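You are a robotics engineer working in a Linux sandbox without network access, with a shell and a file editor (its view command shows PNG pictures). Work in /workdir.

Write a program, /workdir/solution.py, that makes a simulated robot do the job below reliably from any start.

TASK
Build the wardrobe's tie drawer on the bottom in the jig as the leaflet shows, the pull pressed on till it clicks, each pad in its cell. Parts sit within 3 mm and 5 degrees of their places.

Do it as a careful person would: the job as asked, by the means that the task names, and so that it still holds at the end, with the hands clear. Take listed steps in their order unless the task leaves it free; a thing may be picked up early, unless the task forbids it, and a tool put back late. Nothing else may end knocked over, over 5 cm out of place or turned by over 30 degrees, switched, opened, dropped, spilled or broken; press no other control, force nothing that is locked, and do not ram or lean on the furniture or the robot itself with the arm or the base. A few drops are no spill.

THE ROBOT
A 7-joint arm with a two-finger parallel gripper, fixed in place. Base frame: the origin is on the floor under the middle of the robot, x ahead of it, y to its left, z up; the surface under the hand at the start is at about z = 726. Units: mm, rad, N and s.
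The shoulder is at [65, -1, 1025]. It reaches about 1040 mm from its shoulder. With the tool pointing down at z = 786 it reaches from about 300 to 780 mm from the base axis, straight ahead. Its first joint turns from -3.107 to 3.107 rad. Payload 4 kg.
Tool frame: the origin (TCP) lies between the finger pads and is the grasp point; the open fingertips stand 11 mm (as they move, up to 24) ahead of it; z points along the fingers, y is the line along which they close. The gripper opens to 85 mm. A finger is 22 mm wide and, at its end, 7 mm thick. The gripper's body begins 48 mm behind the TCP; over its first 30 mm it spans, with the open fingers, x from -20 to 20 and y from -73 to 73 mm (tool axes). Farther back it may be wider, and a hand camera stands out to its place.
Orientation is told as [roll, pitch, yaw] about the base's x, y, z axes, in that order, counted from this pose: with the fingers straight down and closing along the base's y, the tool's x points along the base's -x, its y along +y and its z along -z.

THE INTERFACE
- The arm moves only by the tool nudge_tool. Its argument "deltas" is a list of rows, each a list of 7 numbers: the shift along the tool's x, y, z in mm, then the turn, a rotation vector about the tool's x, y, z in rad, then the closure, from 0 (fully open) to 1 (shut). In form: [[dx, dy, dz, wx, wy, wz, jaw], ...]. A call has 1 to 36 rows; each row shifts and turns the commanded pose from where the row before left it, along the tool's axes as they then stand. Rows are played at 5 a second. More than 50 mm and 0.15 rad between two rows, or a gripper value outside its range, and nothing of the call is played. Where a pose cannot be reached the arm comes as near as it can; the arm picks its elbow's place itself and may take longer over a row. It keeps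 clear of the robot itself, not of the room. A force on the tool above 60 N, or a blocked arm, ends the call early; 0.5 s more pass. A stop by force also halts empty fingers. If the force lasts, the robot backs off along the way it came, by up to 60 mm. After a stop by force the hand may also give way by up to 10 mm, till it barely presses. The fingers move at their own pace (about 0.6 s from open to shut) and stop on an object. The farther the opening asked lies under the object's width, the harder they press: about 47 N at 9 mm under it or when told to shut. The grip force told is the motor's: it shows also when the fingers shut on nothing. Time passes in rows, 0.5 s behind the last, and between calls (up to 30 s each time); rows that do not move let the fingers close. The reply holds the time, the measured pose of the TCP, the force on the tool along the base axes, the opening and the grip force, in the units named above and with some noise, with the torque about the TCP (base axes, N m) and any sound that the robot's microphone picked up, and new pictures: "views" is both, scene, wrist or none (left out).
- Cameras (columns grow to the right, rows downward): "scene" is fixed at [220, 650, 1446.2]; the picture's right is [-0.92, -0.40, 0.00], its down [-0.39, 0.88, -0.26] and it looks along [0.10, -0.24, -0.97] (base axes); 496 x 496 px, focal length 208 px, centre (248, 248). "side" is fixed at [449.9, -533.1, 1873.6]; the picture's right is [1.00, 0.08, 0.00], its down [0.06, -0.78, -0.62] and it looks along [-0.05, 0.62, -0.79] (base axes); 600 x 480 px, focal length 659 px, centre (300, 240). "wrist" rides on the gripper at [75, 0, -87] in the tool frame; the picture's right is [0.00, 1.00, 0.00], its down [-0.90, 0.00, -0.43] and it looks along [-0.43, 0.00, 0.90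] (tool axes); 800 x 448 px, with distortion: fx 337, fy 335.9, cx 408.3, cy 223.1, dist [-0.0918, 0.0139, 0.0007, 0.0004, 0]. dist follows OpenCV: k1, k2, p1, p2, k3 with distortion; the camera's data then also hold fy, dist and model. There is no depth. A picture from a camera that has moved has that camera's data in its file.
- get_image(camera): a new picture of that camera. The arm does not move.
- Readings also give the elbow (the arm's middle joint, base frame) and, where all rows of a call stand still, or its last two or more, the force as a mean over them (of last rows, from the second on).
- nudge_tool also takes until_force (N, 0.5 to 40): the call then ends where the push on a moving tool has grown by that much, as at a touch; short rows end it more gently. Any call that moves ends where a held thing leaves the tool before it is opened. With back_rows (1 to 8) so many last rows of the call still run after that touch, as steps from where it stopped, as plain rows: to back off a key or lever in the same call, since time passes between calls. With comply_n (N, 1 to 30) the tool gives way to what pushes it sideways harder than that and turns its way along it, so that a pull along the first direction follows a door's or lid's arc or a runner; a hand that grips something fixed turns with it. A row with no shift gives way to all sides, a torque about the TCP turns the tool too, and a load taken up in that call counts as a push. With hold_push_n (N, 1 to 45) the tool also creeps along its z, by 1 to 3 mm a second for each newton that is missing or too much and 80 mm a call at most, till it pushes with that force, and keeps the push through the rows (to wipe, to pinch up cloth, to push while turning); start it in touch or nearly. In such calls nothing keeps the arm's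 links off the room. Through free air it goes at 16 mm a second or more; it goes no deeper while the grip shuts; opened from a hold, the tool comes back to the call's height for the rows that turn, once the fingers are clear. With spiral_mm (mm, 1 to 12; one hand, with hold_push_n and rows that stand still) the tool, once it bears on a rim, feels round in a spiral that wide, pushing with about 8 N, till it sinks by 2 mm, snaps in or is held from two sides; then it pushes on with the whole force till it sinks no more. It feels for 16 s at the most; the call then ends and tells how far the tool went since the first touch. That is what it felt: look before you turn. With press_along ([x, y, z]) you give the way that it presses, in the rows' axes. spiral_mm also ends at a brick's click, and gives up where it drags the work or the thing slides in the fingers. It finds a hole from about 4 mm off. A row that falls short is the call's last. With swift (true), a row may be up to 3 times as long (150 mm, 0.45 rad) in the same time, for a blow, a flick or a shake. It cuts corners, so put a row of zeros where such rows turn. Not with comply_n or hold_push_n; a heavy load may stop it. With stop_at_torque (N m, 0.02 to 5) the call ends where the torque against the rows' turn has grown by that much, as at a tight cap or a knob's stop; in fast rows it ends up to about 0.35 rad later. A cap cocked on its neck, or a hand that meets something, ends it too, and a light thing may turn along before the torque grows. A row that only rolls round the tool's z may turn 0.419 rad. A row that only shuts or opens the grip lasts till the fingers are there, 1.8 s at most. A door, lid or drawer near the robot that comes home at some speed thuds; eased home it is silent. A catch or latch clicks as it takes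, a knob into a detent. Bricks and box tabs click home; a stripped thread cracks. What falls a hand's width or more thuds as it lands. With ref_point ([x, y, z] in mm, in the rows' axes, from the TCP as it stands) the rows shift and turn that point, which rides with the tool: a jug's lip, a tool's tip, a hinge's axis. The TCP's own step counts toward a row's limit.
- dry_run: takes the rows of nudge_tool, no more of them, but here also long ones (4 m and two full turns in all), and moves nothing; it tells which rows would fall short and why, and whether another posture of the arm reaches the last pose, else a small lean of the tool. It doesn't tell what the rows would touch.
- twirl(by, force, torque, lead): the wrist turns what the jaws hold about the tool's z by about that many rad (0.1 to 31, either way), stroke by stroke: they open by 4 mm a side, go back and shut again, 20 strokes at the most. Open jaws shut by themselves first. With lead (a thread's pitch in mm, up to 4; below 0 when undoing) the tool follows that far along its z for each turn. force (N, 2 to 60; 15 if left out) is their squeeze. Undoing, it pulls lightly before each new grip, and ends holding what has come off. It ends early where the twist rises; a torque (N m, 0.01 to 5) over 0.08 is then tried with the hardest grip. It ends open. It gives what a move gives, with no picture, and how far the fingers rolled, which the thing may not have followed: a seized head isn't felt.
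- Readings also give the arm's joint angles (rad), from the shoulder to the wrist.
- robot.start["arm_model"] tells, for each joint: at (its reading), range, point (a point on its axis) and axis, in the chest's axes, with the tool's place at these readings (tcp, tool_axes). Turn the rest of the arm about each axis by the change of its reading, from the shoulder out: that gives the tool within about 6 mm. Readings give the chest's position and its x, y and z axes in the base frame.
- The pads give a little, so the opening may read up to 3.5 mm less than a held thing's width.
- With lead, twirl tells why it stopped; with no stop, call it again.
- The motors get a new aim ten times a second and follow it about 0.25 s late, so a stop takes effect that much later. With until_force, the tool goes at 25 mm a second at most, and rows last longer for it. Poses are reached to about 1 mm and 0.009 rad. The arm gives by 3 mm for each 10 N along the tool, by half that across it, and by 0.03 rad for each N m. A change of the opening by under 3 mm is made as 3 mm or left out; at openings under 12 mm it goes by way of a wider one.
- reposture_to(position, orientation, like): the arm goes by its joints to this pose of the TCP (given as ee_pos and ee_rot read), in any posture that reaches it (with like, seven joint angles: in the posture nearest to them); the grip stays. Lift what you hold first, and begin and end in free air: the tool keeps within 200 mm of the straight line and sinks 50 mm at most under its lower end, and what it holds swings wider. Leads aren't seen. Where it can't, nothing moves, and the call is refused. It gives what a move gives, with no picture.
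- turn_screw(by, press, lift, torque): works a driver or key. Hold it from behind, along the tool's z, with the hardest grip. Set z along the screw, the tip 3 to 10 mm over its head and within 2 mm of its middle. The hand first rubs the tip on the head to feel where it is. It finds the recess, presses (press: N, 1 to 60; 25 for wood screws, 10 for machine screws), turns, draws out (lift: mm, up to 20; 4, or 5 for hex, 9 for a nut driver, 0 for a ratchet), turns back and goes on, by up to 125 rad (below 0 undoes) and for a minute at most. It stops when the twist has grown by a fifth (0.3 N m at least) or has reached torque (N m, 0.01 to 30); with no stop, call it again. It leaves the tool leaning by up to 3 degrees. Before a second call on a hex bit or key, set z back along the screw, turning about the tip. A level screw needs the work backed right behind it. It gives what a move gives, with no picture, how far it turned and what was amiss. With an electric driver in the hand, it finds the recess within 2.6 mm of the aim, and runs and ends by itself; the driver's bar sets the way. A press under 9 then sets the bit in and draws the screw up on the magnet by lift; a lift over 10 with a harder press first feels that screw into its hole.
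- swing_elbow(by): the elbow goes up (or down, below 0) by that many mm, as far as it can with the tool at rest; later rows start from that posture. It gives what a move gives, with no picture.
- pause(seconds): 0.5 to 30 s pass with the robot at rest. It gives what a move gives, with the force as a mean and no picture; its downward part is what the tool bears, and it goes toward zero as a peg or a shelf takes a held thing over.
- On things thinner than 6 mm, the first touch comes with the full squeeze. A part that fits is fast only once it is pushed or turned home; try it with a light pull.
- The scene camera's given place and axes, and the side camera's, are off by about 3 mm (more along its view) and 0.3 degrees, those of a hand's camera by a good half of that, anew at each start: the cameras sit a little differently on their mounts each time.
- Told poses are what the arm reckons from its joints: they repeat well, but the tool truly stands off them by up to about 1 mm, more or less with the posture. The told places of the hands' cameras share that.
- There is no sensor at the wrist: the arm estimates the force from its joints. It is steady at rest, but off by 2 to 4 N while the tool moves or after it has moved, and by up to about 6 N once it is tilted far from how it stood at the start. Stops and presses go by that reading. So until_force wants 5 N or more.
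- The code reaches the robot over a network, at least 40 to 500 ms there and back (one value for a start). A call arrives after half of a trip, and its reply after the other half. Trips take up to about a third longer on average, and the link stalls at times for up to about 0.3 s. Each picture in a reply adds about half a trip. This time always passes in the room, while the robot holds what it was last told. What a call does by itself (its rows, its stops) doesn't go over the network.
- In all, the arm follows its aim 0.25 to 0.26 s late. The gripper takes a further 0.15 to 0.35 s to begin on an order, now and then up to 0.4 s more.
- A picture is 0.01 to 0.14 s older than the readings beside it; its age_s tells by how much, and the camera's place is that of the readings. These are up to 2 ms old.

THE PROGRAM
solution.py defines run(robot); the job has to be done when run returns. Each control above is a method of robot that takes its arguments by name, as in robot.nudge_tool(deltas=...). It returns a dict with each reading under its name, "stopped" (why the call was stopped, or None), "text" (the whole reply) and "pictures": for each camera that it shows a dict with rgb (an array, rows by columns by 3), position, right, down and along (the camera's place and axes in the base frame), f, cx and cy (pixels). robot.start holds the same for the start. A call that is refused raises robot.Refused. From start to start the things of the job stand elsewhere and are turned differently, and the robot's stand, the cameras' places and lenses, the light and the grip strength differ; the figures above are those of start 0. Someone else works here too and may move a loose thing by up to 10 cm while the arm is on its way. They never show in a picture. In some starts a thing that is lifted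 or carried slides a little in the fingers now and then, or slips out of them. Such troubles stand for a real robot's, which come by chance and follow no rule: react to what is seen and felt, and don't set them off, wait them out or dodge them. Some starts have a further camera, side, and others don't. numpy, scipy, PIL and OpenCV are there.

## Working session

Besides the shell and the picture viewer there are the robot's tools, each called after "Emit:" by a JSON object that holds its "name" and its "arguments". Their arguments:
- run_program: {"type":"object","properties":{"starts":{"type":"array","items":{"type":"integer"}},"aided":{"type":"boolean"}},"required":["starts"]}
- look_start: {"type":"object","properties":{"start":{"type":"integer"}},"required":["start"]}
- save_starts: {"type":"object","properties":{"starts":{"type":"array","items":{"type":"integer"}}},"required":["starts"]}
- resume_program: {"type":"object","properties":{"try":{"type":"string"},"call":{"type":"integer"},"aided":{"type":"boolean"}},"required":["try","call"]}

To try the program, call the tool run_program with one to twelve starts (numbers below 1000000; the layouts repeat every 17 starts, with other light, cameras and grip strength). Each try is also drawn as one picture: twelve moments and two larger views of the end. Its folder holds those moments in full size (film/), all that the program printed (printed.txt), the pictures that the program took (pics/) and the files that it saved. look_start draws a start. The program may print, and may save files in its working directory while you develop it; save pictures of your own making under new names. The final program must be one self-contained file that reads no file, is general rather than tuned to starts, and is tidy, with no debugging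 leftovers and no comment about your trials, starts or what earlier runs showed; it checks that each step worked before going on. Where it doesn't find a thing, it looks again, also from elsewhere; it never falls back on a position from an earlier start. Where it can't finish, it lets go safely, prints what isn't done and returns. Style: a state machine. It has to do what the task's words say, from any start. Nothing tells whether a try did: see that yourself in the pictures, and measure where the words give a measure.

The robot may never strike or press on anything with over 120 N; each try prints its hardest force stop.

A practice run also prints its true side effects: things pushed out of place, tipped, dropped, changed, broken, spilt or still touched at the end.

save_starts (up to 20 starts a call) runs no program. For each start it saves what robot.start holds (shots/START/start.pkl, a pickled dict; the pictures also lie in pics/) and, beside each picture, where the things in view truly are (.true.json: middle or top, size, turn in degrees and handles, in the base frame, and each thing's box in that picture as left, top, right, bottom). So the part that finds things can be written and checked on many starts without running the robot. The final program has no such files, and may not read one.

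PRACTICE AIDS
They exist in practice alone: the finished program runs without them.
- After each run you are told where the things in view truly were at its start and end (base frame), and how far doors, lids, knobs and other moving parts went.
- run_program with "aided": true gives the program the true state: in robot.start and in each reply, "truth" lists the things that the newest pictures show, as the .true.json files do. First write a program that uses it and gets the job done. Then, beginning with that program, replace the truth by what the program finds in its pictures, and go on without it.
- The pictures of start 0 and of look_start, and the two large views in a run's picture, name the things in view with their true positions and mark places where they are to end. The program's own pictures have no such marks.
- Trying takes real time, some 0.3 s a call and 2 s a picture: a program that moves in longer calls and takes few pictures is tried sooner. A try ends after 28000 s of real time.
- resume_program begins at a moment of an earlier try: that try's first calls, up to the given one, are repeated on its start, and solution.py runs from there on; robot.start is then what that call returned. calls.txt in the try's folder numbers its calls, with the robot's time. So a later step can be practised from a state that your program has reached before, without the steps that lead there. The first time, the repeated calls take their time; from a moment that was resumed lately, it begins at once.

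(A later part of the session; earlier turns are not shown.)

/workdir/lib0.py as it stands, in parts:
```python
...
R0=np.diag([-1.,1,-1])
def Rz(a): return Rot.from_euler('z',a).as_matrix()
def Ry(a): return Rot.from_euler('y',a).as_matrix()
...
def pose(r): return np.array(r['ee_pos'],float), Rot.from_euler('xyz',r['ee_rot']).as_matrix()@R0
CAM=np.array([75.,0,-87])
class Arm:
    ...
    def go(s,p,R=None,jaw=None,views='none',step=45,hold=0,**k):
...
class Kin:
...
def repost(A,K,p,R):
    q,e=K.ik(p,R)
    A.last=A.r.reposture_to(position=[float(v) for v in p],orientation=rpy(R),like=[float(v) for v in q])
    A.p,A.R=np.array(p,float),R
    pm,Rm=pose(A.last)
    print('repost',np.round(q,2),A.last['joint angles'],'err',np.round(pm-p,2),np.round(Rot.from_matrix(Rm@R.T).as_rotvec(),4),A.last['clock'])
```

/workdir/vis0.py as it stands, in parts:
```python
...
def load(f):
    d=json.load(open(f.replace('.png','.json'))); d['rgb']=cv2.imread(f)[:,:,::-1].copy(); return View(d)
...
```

```bash
cd /workdir; cat > ex6.py <<'E'
import pickle
def run(robot):
    A=Arm(robot);K=Kin(robot.start)
    T=robot.start['truth']
    b=[t for t in T if t['name']=='drawer bottom'][0]
    J=Rz(np.radians(b['yaw'])); c=np.array([*b['centre'][:2],0.])
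    R=J@Rz(-np.pi/2)@R0; p=c+[0,0,900]
    repost(A,K,p,R)
    log=[]; rng=np.random.default_rng(0)
    for mm,deg,kw,tail in ((2,1,{},1),(4,2,{},1),(8,4,{},1),(16,5.5,{},1),(8,4,{},0),(4,2,{'swift':True},1),(8,4,{'swift':True},1),(8,4,{'swift':True},0)):
        for k in range(8):
            pt=p+rng.uniform(-1,1,3); Rt=Rot.from_rotvec(rng.uniform(-.01,.01,3)).as_matrix()@R
            po=pt+mm*np.array([.7,.7,1]); Ro=Rot.from_rotvec(np.radians(deg)*np.array([.7,.7,1])).as_matrix()@Rt
            rows=A.rows(A.p,A.R,po,Ro,0.,ang=.149)+[[0.]*7]*2+A.rows(po,Ro,pt,Rt,0.,ang=.149)+[[0.]*7]*tail
            robot.nudge_tool(deltas=rows,**kw); A.p,A.R=pt,Rt
            r=robot.nudge_tool(deltas=[[0.]*7],views='wrist')
            cam={k:v for k,v in r['pictures']['wrist'].items() if k!='rgb'}
            log.append(((mm,deg,kw,tail),pt,Rt,cam,{k:v for k,v in r.items() if k not in('pictures','truth')}))
    pickle.dump(log,open('log.pkl','wb'))
E
cat lib0.py ex6.py > solution.py
```

```text
(no output)
```

Emit:
{"name": "run_program", "arguments": {"starts": [4], "aided": true}}

```text
start 4: the program ran to its end; ended at 163 s after 129 calls; force stops 0; side effects: none; picture: runs/008_start4/film.png
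truly, at the start (base frame, mm): drawer side middle [216.0, 513.0, 755.0], turned -45.0 degrees; drawer side middle [180.0, 548.0, 755.0], turned 135.0 degrees; beech drawer back middle [145.0, 583.0, 759.0], turned -135.0 degrees; walnut drawer front middle [110.0, 619.0, 765.0], turned -135.0 degrees; long divider middle [499.0, 230.0, 753.0], turned 45.0 degrees; long divider middle [520.0, 209.0, 753.0], turned 45.0 degrees; short divider middle [541.0, 187.0, 753.0], turned 45.0 degrees; short divider middle [562.0, 166.0, 753.0], turned 45.0 degrees; short divider middle [583.0, 145.0, 753.0], turned 45.0 degrees; watch cushion middle [617.0, -55.0, 737.0], turned 106.0 degrees; watch cushion middle [458.0, 66.0, 737.0], turned 115.0 degrees; watch cushion middle [539.0, -6.0, 737.0], turned 165.0 degrees; ring pad middle [707.0, 121.0, 735.0], turned -145.0 degrees; ring pad middle [717.0, 303.0, 735.0], turned -130.0 degrees; edge pull middle [464.0, 507.0, 725.0], turned 81.0 degrees; drawer bottom middle [361.0, 368.0, 736.0], turned -45.0 degrees
truly, at the end (base frame, mm): drawer side middle [216.0, 513.0, 755.0], turned -45.0 degrees; drawer side middle [180.0, 548.0, 755.0], turned 135.0 degrees; beech drawer back middle [145.0, 583.0, 759.0], turned -135.0 degrees; walnut drawer front middle [110.0, 619.0, 765.0], turned -135.0 degrees; long divider middle [499.0, 230.0, 753.0], turned 45.0 degrees; long divider middle [520.0, 209.0, 753.0], turned 45.0 degrees; short divider middle [541.0, 187.0, 753.0], turned 45.0 degrees; short divider middle [562.0, 166.0, 753.0], turned 45.0 degrees; short divider middle [583.0, 145.0, 753.0], turned 45.0 degrees; watch cushion middle [617.0, -55.0, 737.0], turned 106.0 degrees; watch cushion middle [458.0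, 66.0, 737.0], turned 115.0 degrees; watch cushion middle [539.0, -6.0, 737.0], turned 165.0 degrees; ring pad middle [707.0, 121.0, 735.0], turned -145.0 degrees; ring pad middle [717.0, 303.0, 735.0], turned -130.0 degrees; edge pull middle [464.0, 507.0, 725.0], turned 81.0 degrees; drawer bottom middle [361.0, 368.0, 736.0], turned -45.0 degrees
repost [ 0.88  0.54  0.    1.63 -0.    0.97 -0.1 ] [0.874, 0.538, -0.009, 1.632, 0.002, 0.974, -0.093] err [ 0.1 -0.4 -0.1] [0.0021 0.0021 0.0052] 7.3
```

```bash
cd /workdir; cat > an6.py <<'E'
import pickle,numpy as np,sys
from lib0 import *
log=pickle.load(open(sys.argv[1]+'/log.pkl','rb'))
def cam(c):
    u,_,vt=np.linalg.svd(np.array([c['right'],c['down'],c['along']]).T); return np.array(c['position']),u@vt
M=[];
for _,_,_,c,r in log:
    p,R=pose(r); cp,cR=cam(c); M.append((R.T@(cp-p),R.T@cR))
mp=np.mean([m[0] for m in M],0); mR=Rot.from_matrix([m[1] for m in M]).mean().as_matrix()
np.set_printoptions(suppress=True,linewidth=200)
G={}
for k,pt,Rt,c,r in log:
    cp,cR=cam(c); R=cR@mR.T; p=(cp-R@mp+pose(r)[0])/2
    G.setdefault(str(k),[]).append(np.r_[p-pt,np.degrees(Rot.from_matrix(R@Rt.T).as_rotvec())])
for k,v in G.items():
    v=np.array(v); print(k,'mean',v.mean(0).round(2),'sd',v.std(0).round(2),'yaw',v[:,5].round(2))
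E
python3 an6.py runs/008_start4
```

```text
(2, 1, {}, 1) mean [-0.18 -0.04  0.11  0.06  0.1   0.03] sd [0.28 0.14 0.21 0.07 0.12 0.06] yaw [-0.04  0.14 -0.01 -0.    0.01  0.02  0.    0.11]
(4, 2, {}, 1) mean [ 0.09 -0.05  0.39  0.19  0.02  0.1 ] sd [0.23 0.14 0.28 0.15 0.14 0.07] yaw [ 0.12  0.21  0.05  0.11  0.18 -0.03  0.04  0.14]
(8, 4, {}, 1) mean [ 0.08 -0.21  0.19  0.11 -0.06  0.09] sd [0.19 0.2  0.16 0.1  0.08 0.16] yaw [ 0.04  0.19 -0.03 -0.13  0.32  0.32 -0.09  0.13]
(16, 5.5, {}, 1) mean [-0.09 -0.11  0.03 -0.01 -0.01  0.06] sd [0.16 0.14 0.27 0.05 0.11 0.12] yaw [ 0.11  0.07  0.14  0.12  0.12  0.22 -0.12 -0.14]
(8, 4, {}, 0) mean [-0.16 -0.2   0.29  0.17 -0.08  0.13] sd [0.22 0.19 0.3  0.07 0.12 0.11] yaw [-0.12  0.22  0.16  0.2   0.1   0.05  0.26  0.12]
(4, 2, {'swift': True}, 1) mean [-0.13  0.05  0.19  0.21 -0.01  0.1 ] sd [0.13 0.25 0.31 0.09 0.15 0.14] yaw [ 0.14 -0.04  0.26 -0.1   0.14  0.09 -0.03  0.33]
(8, 4, {'swift': True}, 1) mean [-0.2  -0.05  0.12  0.11 -0.07  0.07] sd [0.27 0.26 0.18 0.11 0.09 0.08] yaw [ 0.01  0.12 -0.04  0.1   0.16 -0.05  0.17  0.08]
(8, 4, {'swift': True}, 0) mean [-0.32 -0.12  0.22  0.1  -0.03  0.13] sd [0.27 0.16 0.24 0.11 0.1  0.16] yaw [ 0.37 -0.12  0.08  0.07  0.26  0.12  0.3  -0.01]
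```

```bash
cd /workdir; ls; cat > ex7.py <<'E'
import pickle
def run(robot):
    A=Arm(robot);K=Kin(robot.start)
    T=robot.start['truth']
    ld=[t for t in T if t['name']=='long divider'][0]
    J=Rz(np.radians(ld['yaw']-90)); c=np.array([*ld['centre'][:2],0.])-J@[195,0,0]
    log=[]
    def rec(tag):
        r=A.last; log.append((tag,{k:v for k,v in r.items() if k!='pictures'},r['pictures']['wrist']))
    A.go([A.p[0],A.p[1],1090])
    a=0.4
    repost(A,K,np.array([60+400*np.cos(a),400*np.sin(a),1090]),Rz(a+np.pi)@R0)
    A.go(A.p,views='wrist',hold=1); rec('first')
    def look(cam,az,tilt,tag):
        R=J@Rz(np.radians(az))@Ry(-np.radians(tilt))@R0
        A.go(c+J@np.array(cam,float)-R@CAM,R,views='wrist',hold=2); rec(tag)
        print(tag,A.last['joint angles'])
    look((-380,110,1090),-90,-8,'s0')
    look((-180,110,1090),-90,-8,'s1')
    look((-150,0,960),0,0,'c0')
    look((0,130,960),-90,0,'c1')
    look((0,20,980),-90,-22,'c2')
    look((150,0,960),-180,0,'c3')
    look((200,110,1090),-90,-8,'s2')
    look((400,110,1090),-90,-8,'s3')
    pickle.dump((J,c,log),open('log.pkl','wb'))
E
cat lib0.py ex7.py > solution.py
```

```text
an4.py
an5.py
an6.py
ex1.py
ex2.py
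ex3.py
ex4.py
ex5.py
ex6.py
geo1.py
geo2.py
lib0.py
mont.py
pics
runs
shots
show.py
solution.py
start0
tmp
vis0.py
```

Emit:
{"name": "run_program", "arguments": {"starts": [0,2,3,5,7,9,12,14,15,16], "aided": true}}

```text
start 0: the program ran to its end; ended at 38 s after 11 calls; force stops 0; side effects: none; picture: runs/009_start0/film.png
truly, at the start (base frame, mm): drawer side middle [145.0, 583.0, 755.0], turned -45.0 degrees; drawer side middle [110.0, 619.0, 755.0], turned 135.0 degrees; beech drawer back middle [260.0, 679.0, 744.0], turned 147.0 degrees; walnut drawer front middle [39.0, 689.0, 765.0], turned -135.0 degrees; long divider middle [428.0, 301.0, 753.0], turned 45.0 degrees; long divider middle [449.0, 279.0, 753.0], turned 45.0 degrees; short divider middle [470.0, 258.0, 753.0], turned 45.0 degrees; short divider middle [491.0, 237.0, 753.0], turned 45.0 degrees; short divider middle [513.0, 216.0, 753.0], turned 45.0 degrees; watch cushion middle [507.0, 12.0, 737.0], turned -122.0 degrees; watch cushion middle [525.0, 105.0, 737.0], turned -6.0 degrees; watch cushion middle [714.0, 248.0, 737.0], turned -123.0 degrees; ring pad middle [726.0, 412.0, 735.0], turned 148.0 degrees; ring pad middle [403.0, 559.0, 735.0], turned 112.0 degrees; edge pull middle [528.0, 388.0, 725.0], turned -153.0 degrees; drawer bottom middle [290.0, 438.0, 736.0], turned -45.0 degrees
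truly, at the end (base frame, mm): drawer side middle [145.0, 583.0, 755.0], turned -45.0 degrees; drawer side middle [110.0, 619.0, 755.0], turned 135.0 degrees; beech drawer back middle [260.0, 679.0, 744.0], turned 147.0 degrees; walnut drawer front middle [39.0, 689.0, 765.0], turned -135.0 degrees; long divider middle [428.0, 301.0, 753.0], turned 45.0 degrees; long divider middle [449.0, 279.0, 753.0], turned 45.0 degrees; short divider middle [470.0, 258.0, 753.0], turned 45.0 degrees; short divider middle [491.0, 237.0, 753.0], turned 45.0 degrees; short divider middle [513.0, 216.0, 753.0], turned 45.0 degrees; watch cushion middle [507.0, 12.0, 737.0], turned -122.0 degrees; watch cushion middle [525.0, 105.0, 737.0], turned -6.0 degrees; watch cushion middle [714.0, 248.0, 737.0], turned -123.0 degrees; ring pad middle [726.0, 412.0, 735.0], turned 148.0 degrees; ring pad middle [403.0, 559.0, 735.0], turned 112.0 degrees; edge pull middle [528.0, 388.0, 725.0], turned -153.0 degrees; green wax tin middle [700.0, 49.0, 732.0], turned -45.0 degrees
go [ 171.2  426.9 1090. ] err [-0.6  0.   0.1] [0.002 0.    0.   ] F [-1.3, -0.7, -1.5] op 85.3 None t 1.1
repost [ 0.4   0.21  0.    1.48 -0.    1.45  0.  ] [0.403, 0.211, 0.009, 1.475, -0.002, 1.456, 0.003] err [0.28 0.33 0.3 ] [ 0.      0.     -0.0004] 7.5
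go [ 428.4  155.8 1090. ] err [0.28 0.43 0.2 ] [-0.0008  0.0018 -0.0004] F [-2.3, -2.3, -2.2] op 85.3 None t 8.8
go [ 55.2 741.4 993.4] err [ 19.36 -32.61   4.19] [-0.0011  0.0082 -0.0181] F [0.3, -0.8, 0.2] op 85.3 None t 13.9
s0 [1.587, 1.168, -0.15, 0.038, 0.246, 1.843, -0.794]
go [196.7 600.  993.4] err [ 17.24 -35.09   3.49] [ 0.0017  0.0082 -0.0178] F [-0.1, -1.6, -1.5] op 85.3 None t 17.1
s1 [1.302, 0.614, -0.068, 1.166, 0.115, 1.248, -0.62]
go [237.1 491.9 873. ] err [ 13.92 -35.32   3.4 ] [ 0.0001  0.0099 -0.0206] F [0.0, -0.2, -0.3] op 85.3 None t 21.1
c0 [0.873, 0.668, -0.48, 1.573, 0.339, 0.99, 0.883]
go [329.  477.8 873. ] err [ 12.89 -37.18   2.5 ] [ 0.0029  0.0085 -0.0178] F [-0.7, -1.2, -0.1] op 85.3 None t 25.0
c1 [0.951, 0.668, -0.072, 1.478, 0.042, 0.998, -0.264]
go [278.1 426.9 871.2] err [ 12.67 -36.3    2.96] [ 0.0012  0.0081 -0.0152] F [0.4, -1.9, 0.2] op 85.3 None t 27.2
c2 [1.211, 0.382, 0.124, 2.128, 0.25, 0.283, -0.564]
go [343.1 385.9 873. ] err [ 11.85 -37.55   2.4 ] [ 0.      0.0042 -0.0192] F [-1.6, -1.2, 0.3] op 85.3 None t 31.1
c3 [1.136, 0.557, 0.408, 1.738, -0.274, 0.908, -1.417]
go [465.4 331.3 993.4] err [ 11.64 -39.79   1.59] [-0.0004  0.0047 -0.0194] F [-2.5, 0.1, -1.5] op 85.3 None t 35.0
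s2 [0.621, 0.421, 0.047, 1.497, -0.054, 1.091, 0.206]
go [606.8 189.9 993.4] err [  9.22 -42.97   0.09] [-0.0004  0.0047 -0.0204] F [0.1, 0.2, -1.2] op 85.3 None t 37.5
s3 [0.251, 0.588, 0.061, 1.222, -0.117, 1.222, 0.599]

start 2: the program ran to its end; ended at 34 s after 11 calls; force stops 0; side effects: none; picture: runs/009_start2/film.png
truly, at the start (base frame, mm): drawer side middle [251.0, 548.0, 755.0], turned -45.0 degrees; drawer side middle [216.0, 583.0, 755.0], turned 135.0 degrees; beech drawer back middle [180.0, 619.0, 759.0], turned -135.0 degrees; walnut drawer front middle [145.0, 654.0, 765.0], turned -135.0 degrees; long divider middle [534.0, 265.0, 753.0], turned 45.0 degrees; long divider middle [555.0, 244.0, 753.0], turned 45.0 degrees; short divider middle [576.0, 223.0, 753.0], turned 45.0 degrees; short divider middle [598.0, 202.0, 753.0], turned 45.0 degrees; short divider middle [619.0, 180.0, 753.0], turned 45.0 degrees; watch cushion middle [645.0, -21.0, 737.0], turned 92.0 degrees; watch cushion middle [764.0, 279.0, 737.0], turned 61.0 degrees; watch cushion middle [633.0, 87.0, 737.0], turned -53.0 degrees; ring pad middle [756.0, 160.0, 735.0], turned 81.0 degrees; ring pad middle [676.0, 358.0, 735.0], turned 50.0 degrees; edge pull middle [307.0, 697.0, 725.0], turned -63.0 degrees; shelf pin pack middle [728.0, -71.0, 733.0], turned 41.0 degrees
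truly, at the end (base frame, mm): drawer side middle [251.0, 548.0, 755.0], turned -45.0 degrees; drawer side middle [216.0, 583.0, 755.0], turned 135.0 degrees; beech drawer back middle [180.0, 619.0, 759.0], turned -135.0 degrees; walnut drawer front middle [145.0, 654.0, 765.0], turned -135.0 degrees; long divider middle [534.0, 265.0, 753.0], turned 45.0 degrees; long divider middle [555.0, 244.0, 753.0], turned 45.0 degrees; short divider middle [576.0, 223.0, 753.0], turned 45.0 degrees; short divider middle [598.0, 202.0, 753.0], turned 45.0 degrees; short divider middle [619.0, 180.0, 753.0], turned 45.0 degrees; watch cushion middle [645.0, -21.0, 737.0], turned 92.0 degrees; watch cushion middle [764.0, 279.0, 737.0], turned 61.0 degrees; watch cushion middle [633.0, 87.0, 737.0], turned -53.0 degrees; ring pad middle [756.0, 160.0, 735.0], turned 81.0 degrees; ring pad middle [676.0, 358.0, 735.0], turned 50.0 degrees; edge pull middle [307.0, 697.0, 725.0], turned -63.0 degrees; green wax tin middle [806.0, 14.0, 732.0], turned -45.0 degrees
go [ 512.5  -90.8 1090. ] err [-0.5  0.3  0.6] [-0.002 -0.002 -0.   ] F [1.6, -1.4, 0.3] op 85.3 None t 1.0
repost [0.4  0.21 0.   1.48 0.   1.45 0.  ] [0.398, 0.213, 0.005, 1.475, -0.003, 1.456, 0.007] err [ 0.58 -0.17 -0.1 ] [ 0.0011  0.0026 -0.0004] 9.4
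go [ 428.4  155.8 1090. ] err [ 0.68 -0.17 -0.2 ] [ 0.0003  0.0045 -0.0024] F [3.4, -0.7, 0.5] op 85.3 None t 10.4
go [161.2 705.4 993.4] err [ 0.26 -0.21 -0.11] [-0.0047  0.0047 -0.0038] F [3.3, -1.3, 1.4] op 85.3 None t 14.6
s0 [1.452, 1.138, -0.182, 0.124, 0.26, 1.778, -0.67]
go [302.7 564.  993.4] err [0.04 0.01 0.19] [-0.0026  0.0026 -0.0038] F [2.8, -0.1, 0.9] op 85.3 None t 16.9
s1 [1.08, 0.696, -0.232, 1.047, 0.218, 1.295, -0.517]
go [343.1 455.9 873. ] err [-0.58 -0.22  0.  ] [0.0021 0.0021 0.0004] F [0.8, 0.2, -1.0] op 85.3 None t 20.2
c0 [0.679, 0.782, -0.607, 1.417, 0.468, 1.086, 0.988]
go [435.  441.8 873. ] err [-0.31 -0.48 -0.2 ] [ 0.      0.     -0.0018] F [0.5, 1.5, 1.0] op 85.3 None t 23.7
c1 [0.761, 0.798, -0.204, 1.243, 0.161, 1.115, -0.192]
go [384.1 390.9 871.2] err [-0.83 -0.7   0.36] [-0.0014  0.0014 -0.0028] F [2.5, -1.6, -0.3] op 85.3 None t 25.4
c2 [0.707, 0.49, -0.271, 1.967, 0.524, 0.361, -0.6]
go [449.1 349.9 873. ] err [-0.45  0.05  0.3 ] [ 0.     -0.0028  0.0018] F [0.2, 0.0, 1.4] op 85.3 None t 28.8
c3 [0.754, 0.665, 0.04, 1.489, -0.028, 0.988, -1.492]
go [571.4 295.3 993.4] err [-0.06 -0.59 -0.21] [-0.0054  0.0026 -0.0021] F [0.8, 0.8, 2.4] op 85.3 None t 32.2
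s2 [0.321, 0.646, -0.353, 1.162, 0.195, 1.234, 0.138]
go [712.8 153.9 993.4] err [-0.18 -0.67 -0.21] [-0.004   0.004  -0.0018] F [1.3, -0.3, 0.1] op 85.3 None t 34.3
s3 [0.096, 0.89, -0.326, 0.684, 0.19, 1.473, 0.487]

start 3: the program ran to its end; ended at 33 s after 11 calls; force stops 0; side effects: none; picture: runs/009_start3/film.png
truly, at the start (base frame, mm): drawer side middle [465.0, 260.0, 755.0], turned -90.0 degrees; drawer side middle [465.0, 310.0, 755.0], turned 90.0 degrees; beech drawer back middle [469.0, 478.0, 744.0], turned -18.0 degrees; walnut drawer front middle [465.0, 410.0, 765.0], turned -180.0 degrees; long divider middle [465.0, -140.0, 753.0], turned 0.0 degrees; long divider middle [465.0, -170.0, 753.0], turned 0.0 degrees; short divider middle [465.0, -200.0, 753.0], turned 0.0 degrees; short divider middle [465.0, -230.0, 753.0], turned 0.0 degrees; short divider middle [465.0, -260.0, 753.0], turned 0.0 degrees; watch cushion middle [758.0, -252.0, 737.0], turned -102.0 degrees; watch cushion middle [605.0, -347.0, 737.0], turned 84.0 degrees; watch cushion middle [373.0, -400.0, 737.0], turned 72.0 degrees; ring pad middle [628.0, -436.0, 735.0], turned -60.0 degrees; ring pad middle [647.0, -207.0, 735.0], turned -169.0 degrees; edge pull middle [647.0, -98.0, 725.0], turned -68.0 degrees; drawer bottom middle [465.0, 55.0, 736.0], turned -90.0 degrees
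truly, at the end (base frame, mm): drawer side middle [465.0, 260.0, 755.0], turned -90.0 degrees; drawer side middle [465.0, 310.0, 755.0], turned 90.0 degrees; beech drawer back middle [469.0, 478.0, 744.0], turned -18.0 degrees; walnut drawer front middle [465.0, 410.0, 765.0], turned -180.0 degrees; long divider middle [465.0, -140.0, 753.0], turned 0.0 degrees; long divider middle [465.0, -170.0, 753.0], turned 0.0 degrees; short divider middle [465.0, -200.0, 753.0], turned 0.0 degrees; short divider middle [465.0, -230.0, 753.0], turned 0.0 degrees; short divider middle [465.0, -260.0, 753.0], turned 0.0 degrees; watch cushion middle [758.0, -252.0, 737.0], turned -102.0 degrees; watch cushion middle [605.0, -347.0, 737.0], turned 84.0 degrees; watch cushion middle [373.0, -400.0, 737.0], turned 72.0 degrees; ring pad middle [628.0, -436.0, 735.0], turned -60.0 degrees; ring pad middle [647.0, -207.0, 735.0], turned -169.0 degrees; edge pull middle [647.0, -98.0, 725.0], turned -68.0 degrees; green wax tin middle [480.0, -510.0, 732.0], turned -90.0 degrees
go [ 508.6  -26.9 1090. ] err [-0.1 -0.4 -0.3] [ 0.    -0.002  0.   ] F [0.9, 0.6, 0.2] op 85.1 None t 1.2
repost [ 0.4   0.21  0.    1.48 -0.    1.45  0.  ] [0.424, 0.208, 0.038, 1.478, -0.009, 1.454, 0.014] err [-0.02 -0.37  0.3 ] [0.0018 0.0008 0.0016] 10.0
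go [ 428.4  155.8 1090. ] err [ 0.08 -0.37  0.2 ] [ 0.0018  0.0008 -0.0004] F [0.6, -3.8, -1.3] op 85.1 None t 11.0
go [512.8 435.  993.4] err [-0.04 -0.4  -0.21] [ 0.004  -0.0004  0.0002] F [-1.0, -0.3, 0.7] op 85.1 None t 13.4
s0 [0.826, 0.74, 0.035, 0.942, 0.075, 1.358, -0.813]
go [512.8 235.  993.4] err [-0.54 -0.2  -0.21] [ 0.002  -0.0014  0.0007] F [1.7, -0.5, -0.5] op 85.1 None t 15.4
s1 [0.541, 0.431, 0.035, 1.489, 0.059, 1.1, -0.534]
go [465. 130. 873.] err [ 0.   0.  -0.1] [ 0.003  -0.003  -0.0002] F [0.8, -1.9, -0.1] op 85.1 None t 18.8
c0 [0.059, 0.513, -0.349, 1.833, 0.225, 0.829, 1.052]
go [520.  55. 873.] err [-0.4 -0.4 -0.2] [0.002  0.002  0.0006] F [-0.8, 0.3, -2.2] op 85.1 None t 22.2
c1 [0.166, 0.552, 0.077, 1.712, -0.056, 0.881, -0.063]
go [448.1  55.  871.2] err [-0.05  0.2  -0.54] [ 0.0009 -0.002  -0.0012] F [2.8, 0.0, 1.0] op 85.1 None t 23.9
c2 [0.358, 0.283, 0.199, 2.332, 0.063, 0.154, -0.239]
go [465. -20. 873.] err [-0.2 -0.3 -0.6] [ 0.     -0.003   0.0022] F [-0.6, 0.3, 0.5] op 85.1 None t 27.3
c3 [0.4, 0.496, 0.635, 1.927, -0.391, 0.84, -1.126]
go [ 512.8 -145.   993.4] err [-0.14 -0.2  -0.21] [ 0.002  -0.0004 -0.0013] F [0.1, -0.9, -0.5] op 85.1 None t 30.7
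s2 [-0.126, 0.353, 0.304, 1.621, -0.183, 1.059, 0.483]
go [ 512.8 -345.   993.4] err [-0.24 -0.7  -0.01] [ 0.002  -0.0004 -0.0013] F [0.4, -0.8, 2.4] op 85.1 None t 32.7
s3 [-0.532, 0.586, 0.311, 1.244, -0.286, 1.244, 0.862]

start 5: the program ran to its end; ended at 35 s after 11 calls; force stops 0; side effects: none; picture: runs/009_start5/film.png
truly, at the start (base frame, mm): drawer side middle [465.0, 260.0, 755.0], turned -90.0 degrees; drawer side middle [465.0, 310.0, 755.0], turned 90.0 degrees; beech drawer back middle [462.0, 360.0, 759.0], turned -180.0 degrees; walnut drawer front middle [465.0, 410.0, 765.0], turned -180.0 degrees; long divider middle [465.0, -140.0, 753.0], turned 0.0 degrees; long divider middle [465.0, -170.0, 753.0], turned 0.0 degrees; short divider middle [465.0, -200.0, 753.0], turned 0.0 degrees; short divider middle [465.0, -230.0, 753.0], turned 0.0 degrees; short divider middle [465.0, -260.0, 753.0], turned 0.0 degrees; watch cushion middle [521.0, -380.0, 737.0], turned 104.0 degrees; watch cushion middle [659.0, -288.0, 737.0], turned 112.0 degrees; watch cushion middle [298.0, -141.0, 737.0], turned 160.0 degrees; ring pad middle [388.0, -349.0, 735.0], turned 5.0 degrees; ring pad middle [656.0, -31.0, 735.0], turned 71.0 degrees; edge pull middle [639.0, 128.0, 725.0], turned -160.0 degrees; drawer bottom middle [465.0, 55.0, 736.0], turned -90.0 degrees
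truly, at the end (base frame, mm): drawer side middle [465.0, 260.0, 755.0], turned -90.0 degrees; drawer side middle [465.0, 310.0, 755.0], turned 90.0 degrees; beech drawer back middle [462.0, 360.0, 759.0], turned -180.0 degrees; walnut drawer front middle [465.0, 410.0, 765.0], turned -180.0 degrees; long divider middle [465.0, -140.0, 753.0], turned 0.0 degrees; long divider middle [465.0, -170.0, 753.0], turned 0.0 degrees; short divider middle [465.0, -200.0, 753.0], turned 0.0 degrees; short divider middle [465.0, -230.0, 753.0], turned 0.0 degrees; short divider middle [465.0, -260.0, 753.0], turned 0.0 degrees; watch cushion middle [521.0, -380.0, 737.0], turned 104.0 degrees; watch cushion middle [659.0, -288.0, 737.0], turned 112.0 degrees; watch cushion middle [298.0, -141.0, 737.0], turned 160.0 degrees; ring pad middle [388.0, -349.0, 735.0], turned 5.0 degrees; ring pad middle [656.0, -31.0, 735.0], turned 71.0 degrees; edge pull middle [639.0, 128.0, 725.0], turned -160.0 degrees; green wax tin middle [480.0, -510.0, 732.0], turned -90.0 degrees
go [ 430.3 -161.1 1090. ] err [-0.2 -0.2  0.5] [-0.002 -0.002 -0.   ] F [1.2, -0.5, 0.1] op 85.1 None t 0.9
repost [ 0.4   0.21  0.    1.48 -0.    1.45  0.  ] [0.347, 0.213, -0.068, 1.475, 0.019, 1.454, -0.019] err [-0.02  0.03  0.  ] [-0.0046 -0.0019 -0.0034] 9.3
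go [ 428.4  155.8 1090. ] err [ 0.08 -0.07  0.1 ] [-0.0046 -0.0019 -0.0034] F [1.1, -1.3, 1.9] op 85.1 None t 10.4
go [512.8 435.  993.4] err [-0.44 -0.2  -0.51] [-0.002   0.0016  0.0053] F [0.2, 0.1, 0.9] op 85.1 None t 13.1
s0 [0.826, 0.744, 0.031, 0.937, 0.08, 1.365, -0.812]
go [512.8 235.  993.4] err [-0.04 -0.3  -0.51] [ 0.002   0.0016 -0.0013] F [0.2, -1.6, -0.4] op 85.1 None t 15.4
s1 [0.538, 0.433, 0.031, 1.487, 0.059, 1.101, -0.536]
go [465. 130. 873.] err [ 0.1  0.1 -0.1] [ 0.002  -0.002   0.0018] F [1.3, -1.3, 0.6] op 85.1 None t 19.1
c0 [0.059, 0.515, -0.351, 1.831, 0.229, 0.833, 1.047]
go [520.  55. 873.] err [ 0.  -0.4  0.4] [ 0.     -0.002   0.0004] F [0.1, 0.5, 2.0] op 85.1 None t 22.7
c1 [0.166, 0.55, 0.075, 1.712, -0.052, 0.878, -0.068]
go [448.1  55.  871.2] err [-0.45 -0.4   0.36] [ 0.      0.002  -0.0016] F [-0.5, -1.9, 1.3] op 85.1 None t 24.8
c2 [0.365, 0.281, 0.206, 2.328, 0.068, 0.161, -0.246]
go [465. -20. 873.] err [ 0.1 -0.2 -0.2] [ 0.002  -0.     -0.0018] F [1.3, -1.6, 1.9] op 85.1 None t 28.4
c3 [0.398, 0.497, 0.634, 1.922, -0.389, 0.846, -1.133]
go [ 512.8 -145.   993.4] err [-0.44  0.   -0.61] [-0.     -0.0004 -0.0016] F [0.3, -2.5, 2.0] op 85.1 None t 32.1
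s2 [-0.127, 0.353, 0.3, 1.623, -0.182, 1.058, 0.482]
go [ 512.8 -345.   993.4] err [-0.34 -0.5  -0.41] [ 0.002  -0.0004 -0.0013] F [-0.6, -2.2, -0.2] op 85.1 None t 34.4
s3 [-0.532, 0.586, 0.307, 1.246, -0.283, 1.243, 0.862]

start 7: the program ran to its end; ended at 35 s after 11 calls; force stops 0; side effects: none; picture: runs/009_start7/film.png
truly, at the start (base frame, mm): drawer side middle [251.0, 548.0, 755.0], turned -45.0 degrees; drawer side middle [216.0, 583.0, 755.0], turned 135.0 degrees; beech drawer back middle [180.0, 619.0, 759.0], turned -135.0 degrees; walnut drawer front middle [145.0, 654.0, 765.0], turned -135.0 degrees; long divider middle [534.0, 265.0, 753.0], turned 45.0 degrees; long divider middle [555.0, 244.0, 753.0], turned 45.0 degrees; short divider middle [576.0, 223.0, 753.0], turned 45.0 degrees; short divider middle [598.0, 202.0, 753.0], turned 45.0 degrees; short divider middle [619.0, 180.0, 753.0], turned 45.0 degrees; watch cushion middle [659.0, 115.0, 737.0], turned 135.0 degrees; watch cushion middle [569.0, 43.0, 737.0], turned 174.0 degrees; watch cushion middle [673.0, 377.0, 737.0], turned -24.0 degrees; ring pad middle [773.0, 193.0, 735.0], turned 44.0 degrees; ring pad middle [796.0, 388.0, 735.0], turned 13.0 degrees; edge pull middle [446.0, 594.0, 725.0], turned 7.0 degrees; drawer bottom middle [396.0, 403.0, 736.0], turned -45.0 degrees
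truly, at the end (base frame, mm): drawer side middle [251.0, 548.0, 755.0], turned -45.0 degrees; drawer side middle [216.0, 583.0, 755.0], turned 135.0 degrees; beech drawer back middle [180.0, 619.0, 759.0], turned -135.0 degrees; walnut drawer front middle [145.0, 654.0, 765.0], turned -135.0 degrees; long divider middle [534.0, 265.0, 753.0], turned 45.0 degrees; long divider middle [555.0, 244.0, 753.0], turned 45.0 degrees; short divider middle [576.0, 223.0, 753.0], turned 45.0 degrees; short divider middle [598.0, 202.0, 753.0], turned 45.0 degrees; short divider middle [619.0, 180.0, 753.0], turned 45.0 degrees; watch cushion middle [659.0, 115.0, 737.0], turned 135.0 degrees; watch cushion middle [569.0, 43.0, 737.0], turned 174.0 degrees; watch cushion middle [673.0, 377.0, 737.0], turned -24.0 degrees; ring pad middle [773.0, 193.0, 735.0], turned 44.0 degrees; ring pad middle [796.0, 388.0, 735.0], turned 13.0 degrees; edge pull middle [446.0, 594.0, 725.0], turned 7.0 degrees; green wax tin middle [806.0, 14.0, 732.0], turned -45.0 degrees
go [ 362.4  263.  1090. ] err [ 0.  -0.2  0.4] [0. 0. 0.] F [-0.2, 0.0, 0.9] op 85.2 None t 0.8
repost [0.4  0.21 0.   1.48 0.   1.45 0.  ] [0.429, 0.209, 0.044, 1.478, -0.014, 1.454, 0.016] err [-0.52  0.53  0.2 ] [ 0.0046  0.0019 -0.0004] 8.6
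go [ 428.4  155.8 1090. ] err [-0.52  0.53  0.  ] [ 0.0024  0.0021 -0.0004] F [1.0, 0.4, 1.2] op 85.2 None t 9.7
go [161.2 705.4 993.4] err [ 0.36  0.19 -0.51] [-0.004   0.0012 -0.0041] F [0.4, -0.9, 1.0] op 85.2 None t 14.1
s0 [1.454, 1.134, -0.155, 0.129, 0.236, 1.775, -0.672]
go [302.7 564.  993.4] err [ 0.34 -0.39 -0.11] [-0.0026  0.0026 -0.0038] F [-0.1, 0.1, 1.1] op 85.2 None t 16.6
s1 [1.077, 0.696, -0.239, 1.047, 0.223, 1.295, -0.52]
go [343.1 455.9 873. ] err [-0.08  0.18 -0.1 ] [-0.0021  0.0021 -0.0036] F [0.3, 1.1, 0.7] op 85.2 None t 20.2
c0 [0.679, 0.787, -0.611, 1.41, 0.473, 1.096, 0.983]
go [435.  441.8 873. ] err [-0.41 -0.38  0.1 ] [-0.0028  0.0028  0.0002] F [-0.1, -0.3, 1.4] op 85.2 None t 23.8
c1 [0.759, 0.803, -0.209, 1.234, 0.168, 1.126, -0.194]
go [384.1 390.9 871.2] err [-0.53 -0.6   0.36] [-0.0018 -0.0047 -0.0017] F [1.5, 0.1, 0.4] op 85.2 None t 25.8
c2 [0.719, 0.489, -0.257, 1.97, 0.525, 0.356, -0.604]
go [449.1 349.9 873. ] err [-0.65 -0.85 -0.5 ] [ 0.0007  0.0035 -0.0022] F [0.7, 0.7, 2.7] op 85.2 None t 29.4
c3 [0.752, 0.667, 0.042, 1.487, -0.037, 0.991, -1.485]
go [571.4 295.3 993.4] err [-0.66 -0.89 -0.31] [-0.0047  0.0005 -0.0022] F [0.8, -0.3, 2.2] op 85.2 None t 33.1
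s2 [0.323, 0.642, -0.347, 1.169, 0.194, 1.23, 0.14]
go [712.8 153.9 993.4] err [-0.18 -0.77 -0.61] [-0.0033  0.0019 -0.0019] F [-0.4, -1.2, 0.8] op 85.2 None t 35.3
s3 [0.086, 0.89, -0.354, 0.689, 0.213, 1.47, 0.476]

start 9: the program ran to its end; ended at 34 s after 11 calls; force stops 0; side effects: none; picture: runs/009_start9/film.png
truly, at the start (base frame, mm): drawer side middle [465.0, 310.0, 755.0], turned -90.0 degrees; drawer side middle [465.0, 360.0, 755.0], turned 90.0 degrees; beech drawer back middle [518.0, 275.0, 744.0], turned -2.0 degrees; walnut drawer front middle [465.0, 460.0, 765.0], turned -180.0 degrees; long divider middle [465.0, -90.0, 753.0], turned 0.0 degrees; long divider middle [465.0, -120.0, 753.0], turned 0.0 degrees; short divider middle [465.0, -150.0, 753.0], turned 0.0 degrees; short divider middle [465.0, -180.0, 753.0], turned 0.0 degrees; short divider middle [465.0, -210.0, 753.0], turned 0.0 degrees; watch cushion middle [357.0, -315.0, 737.0], turned -82.0 degrees; watch cushion middle [473.0, -333.0, 737.0], turned -176.0 degrees; watch cushion middle [625.0, -178.0, 737.0], turned -170.0 degrees; ring pad middle [611.0, -355.0, 735.0], turned 154.0 degrees; ring pad middle [643.0, 27.0, 735.0], turned 63.0 degrees; edge pull middle [635.0, 183.0, 725.0], turned 75.0 degrees; drawer bottom middle [465.0, 105.0, 736.0], turned -90.0 degrees
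truly, at the end (base frame, mm): drawer side middle [465.0, 310.0, 755.0], turned -90.0 degrees; drawer side middle [465.0, 360.0, 755.0], turned 90.0 degrees; beech drawer back middle [518.0, 275.0, 744.0], turned -2.0 degrees; walnut drawer front middle [465.0, 460.0, 765.0], turned -180.0 degrees; long divider middle [465.0, -90.0, 753.0], turned 0.0 degrees; long divider middle [465.0, -120.0, 753.0], turned 0.0 degrees; short divider middle [465.0, -150.0, 753.0], turned 0.0 degrees; short divider middle [465.0, -180.0, 753.0], turned 0.0 degrees; short divider middle [465.0, -210.0, 753.0], turned 0.0 degrees; watch cushion middle [357.0, -315.0, 737.0], turned -82.0 degrees; watch cushion middle [473.0, -333.0, 737.0], turned -176.0 degrees; watch cushion middle [625.0, -178.0, 737.0], turned -170.0 degrees; ring pad middle [611.0, -355.0, 735.0], turned 154.0 degrees; ring pad middle [643.0, 27.0, 735.0], turned 63.0 degrees; edge pull middle [635.0, 183.0, 725.0], turned 75.0 degrees; green wax tin middle [480.0, -460.0, 732.0], turned -90.0 degrees
go [ 460.2    2.  1090. ] err [-0.1  0.1  0.3] [ 0.002 -0.002  0.   ] F [-0.8, -0.7, -2.3] op 85.2 None t 0.8
repost [0.4  0.21 0.   1.48 0.   1.45 0.  ] [0.353, 0.213, -0.056, 1.475, 0.012, 1.454, -0.009] err [ 0.48 -0.07  0.4 ] [ 0.      0.     -0.0004] 8.6
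go [ 428.4  155.8 1090. ] err [ 0.48 -0.07  0.2 ] [0.     0.     0.0016] F [0.1, -0.8, -0.2] op 85.2 None t 9.7
go [512.8 485.  993.4] err [-0.74 -0.1   0.09] [-0.002  -0.0034  0.0053] F [0.1, 0.0, 0.3] op 85.2 None t 12.5
s0 [0.88, 0.862, 0.033, 0.705, 0.084, 1.484, -0.859]
go [512.8 285.  993.4] err [-0.44 -0.4  -0.21] [ 0.     -0.0034  0.0056] F [0.0, -0.8, 0.7] op 85.2 None t 14.7
s1 [0.62, 0.49, 0.023, 1.391, 0.077, 1.143, -0.623]
go [465. 180. 873.] err [0.2 0.  0.1] [-0.002   0.002  -0.0012] F [0.8, -0.3, 0.7] op 85.2 None t 18.5
c0 [0.161, 0.553, -0.374, 1.766, 0.255, 0.871, 0.92]
go [520. 105. 873.] err [ 0.  -0.1 -0.4] [ 0.002  -0.     -0.0006] F [-0.9, 0.9, 0.3] op 85.2 None t 22.1
c1 [0.253, 0.567, 0.049, 1.682, -0.035, 0.892, -0.19]
go [448.1 105.  871.2] err [-0.25  0.2  -0.14] [ 0.0019 -0.002  -0.0008] F [0.5, -0.6, 0.9] op 85.2 None t 24.0
c2 [0.602, 0.309, 0.293, 2.293, 0.197, 0.192, -0.527]
go [465.  30. 873.] err [-0.3 -0.5  0.4] [ 0.002  -0.003   0.0002] F [0.1, 0.3, 0.3] op 85.2 None t 27.6
c3 [0.494, 0.487, 0.593, 1.923, -0.365, 0.834, -1.279]
go [512.8 -95.  993.4] err [ 0.56 -0.2   0.29] [-0.002  -0.0024  0.0001] F [-0.2, 0.3, -0.2] op 85.2 None t 31.2
s2 [-0.021, 0.319, 0.283, 1.667, -0.147, 1.035, 0.349]
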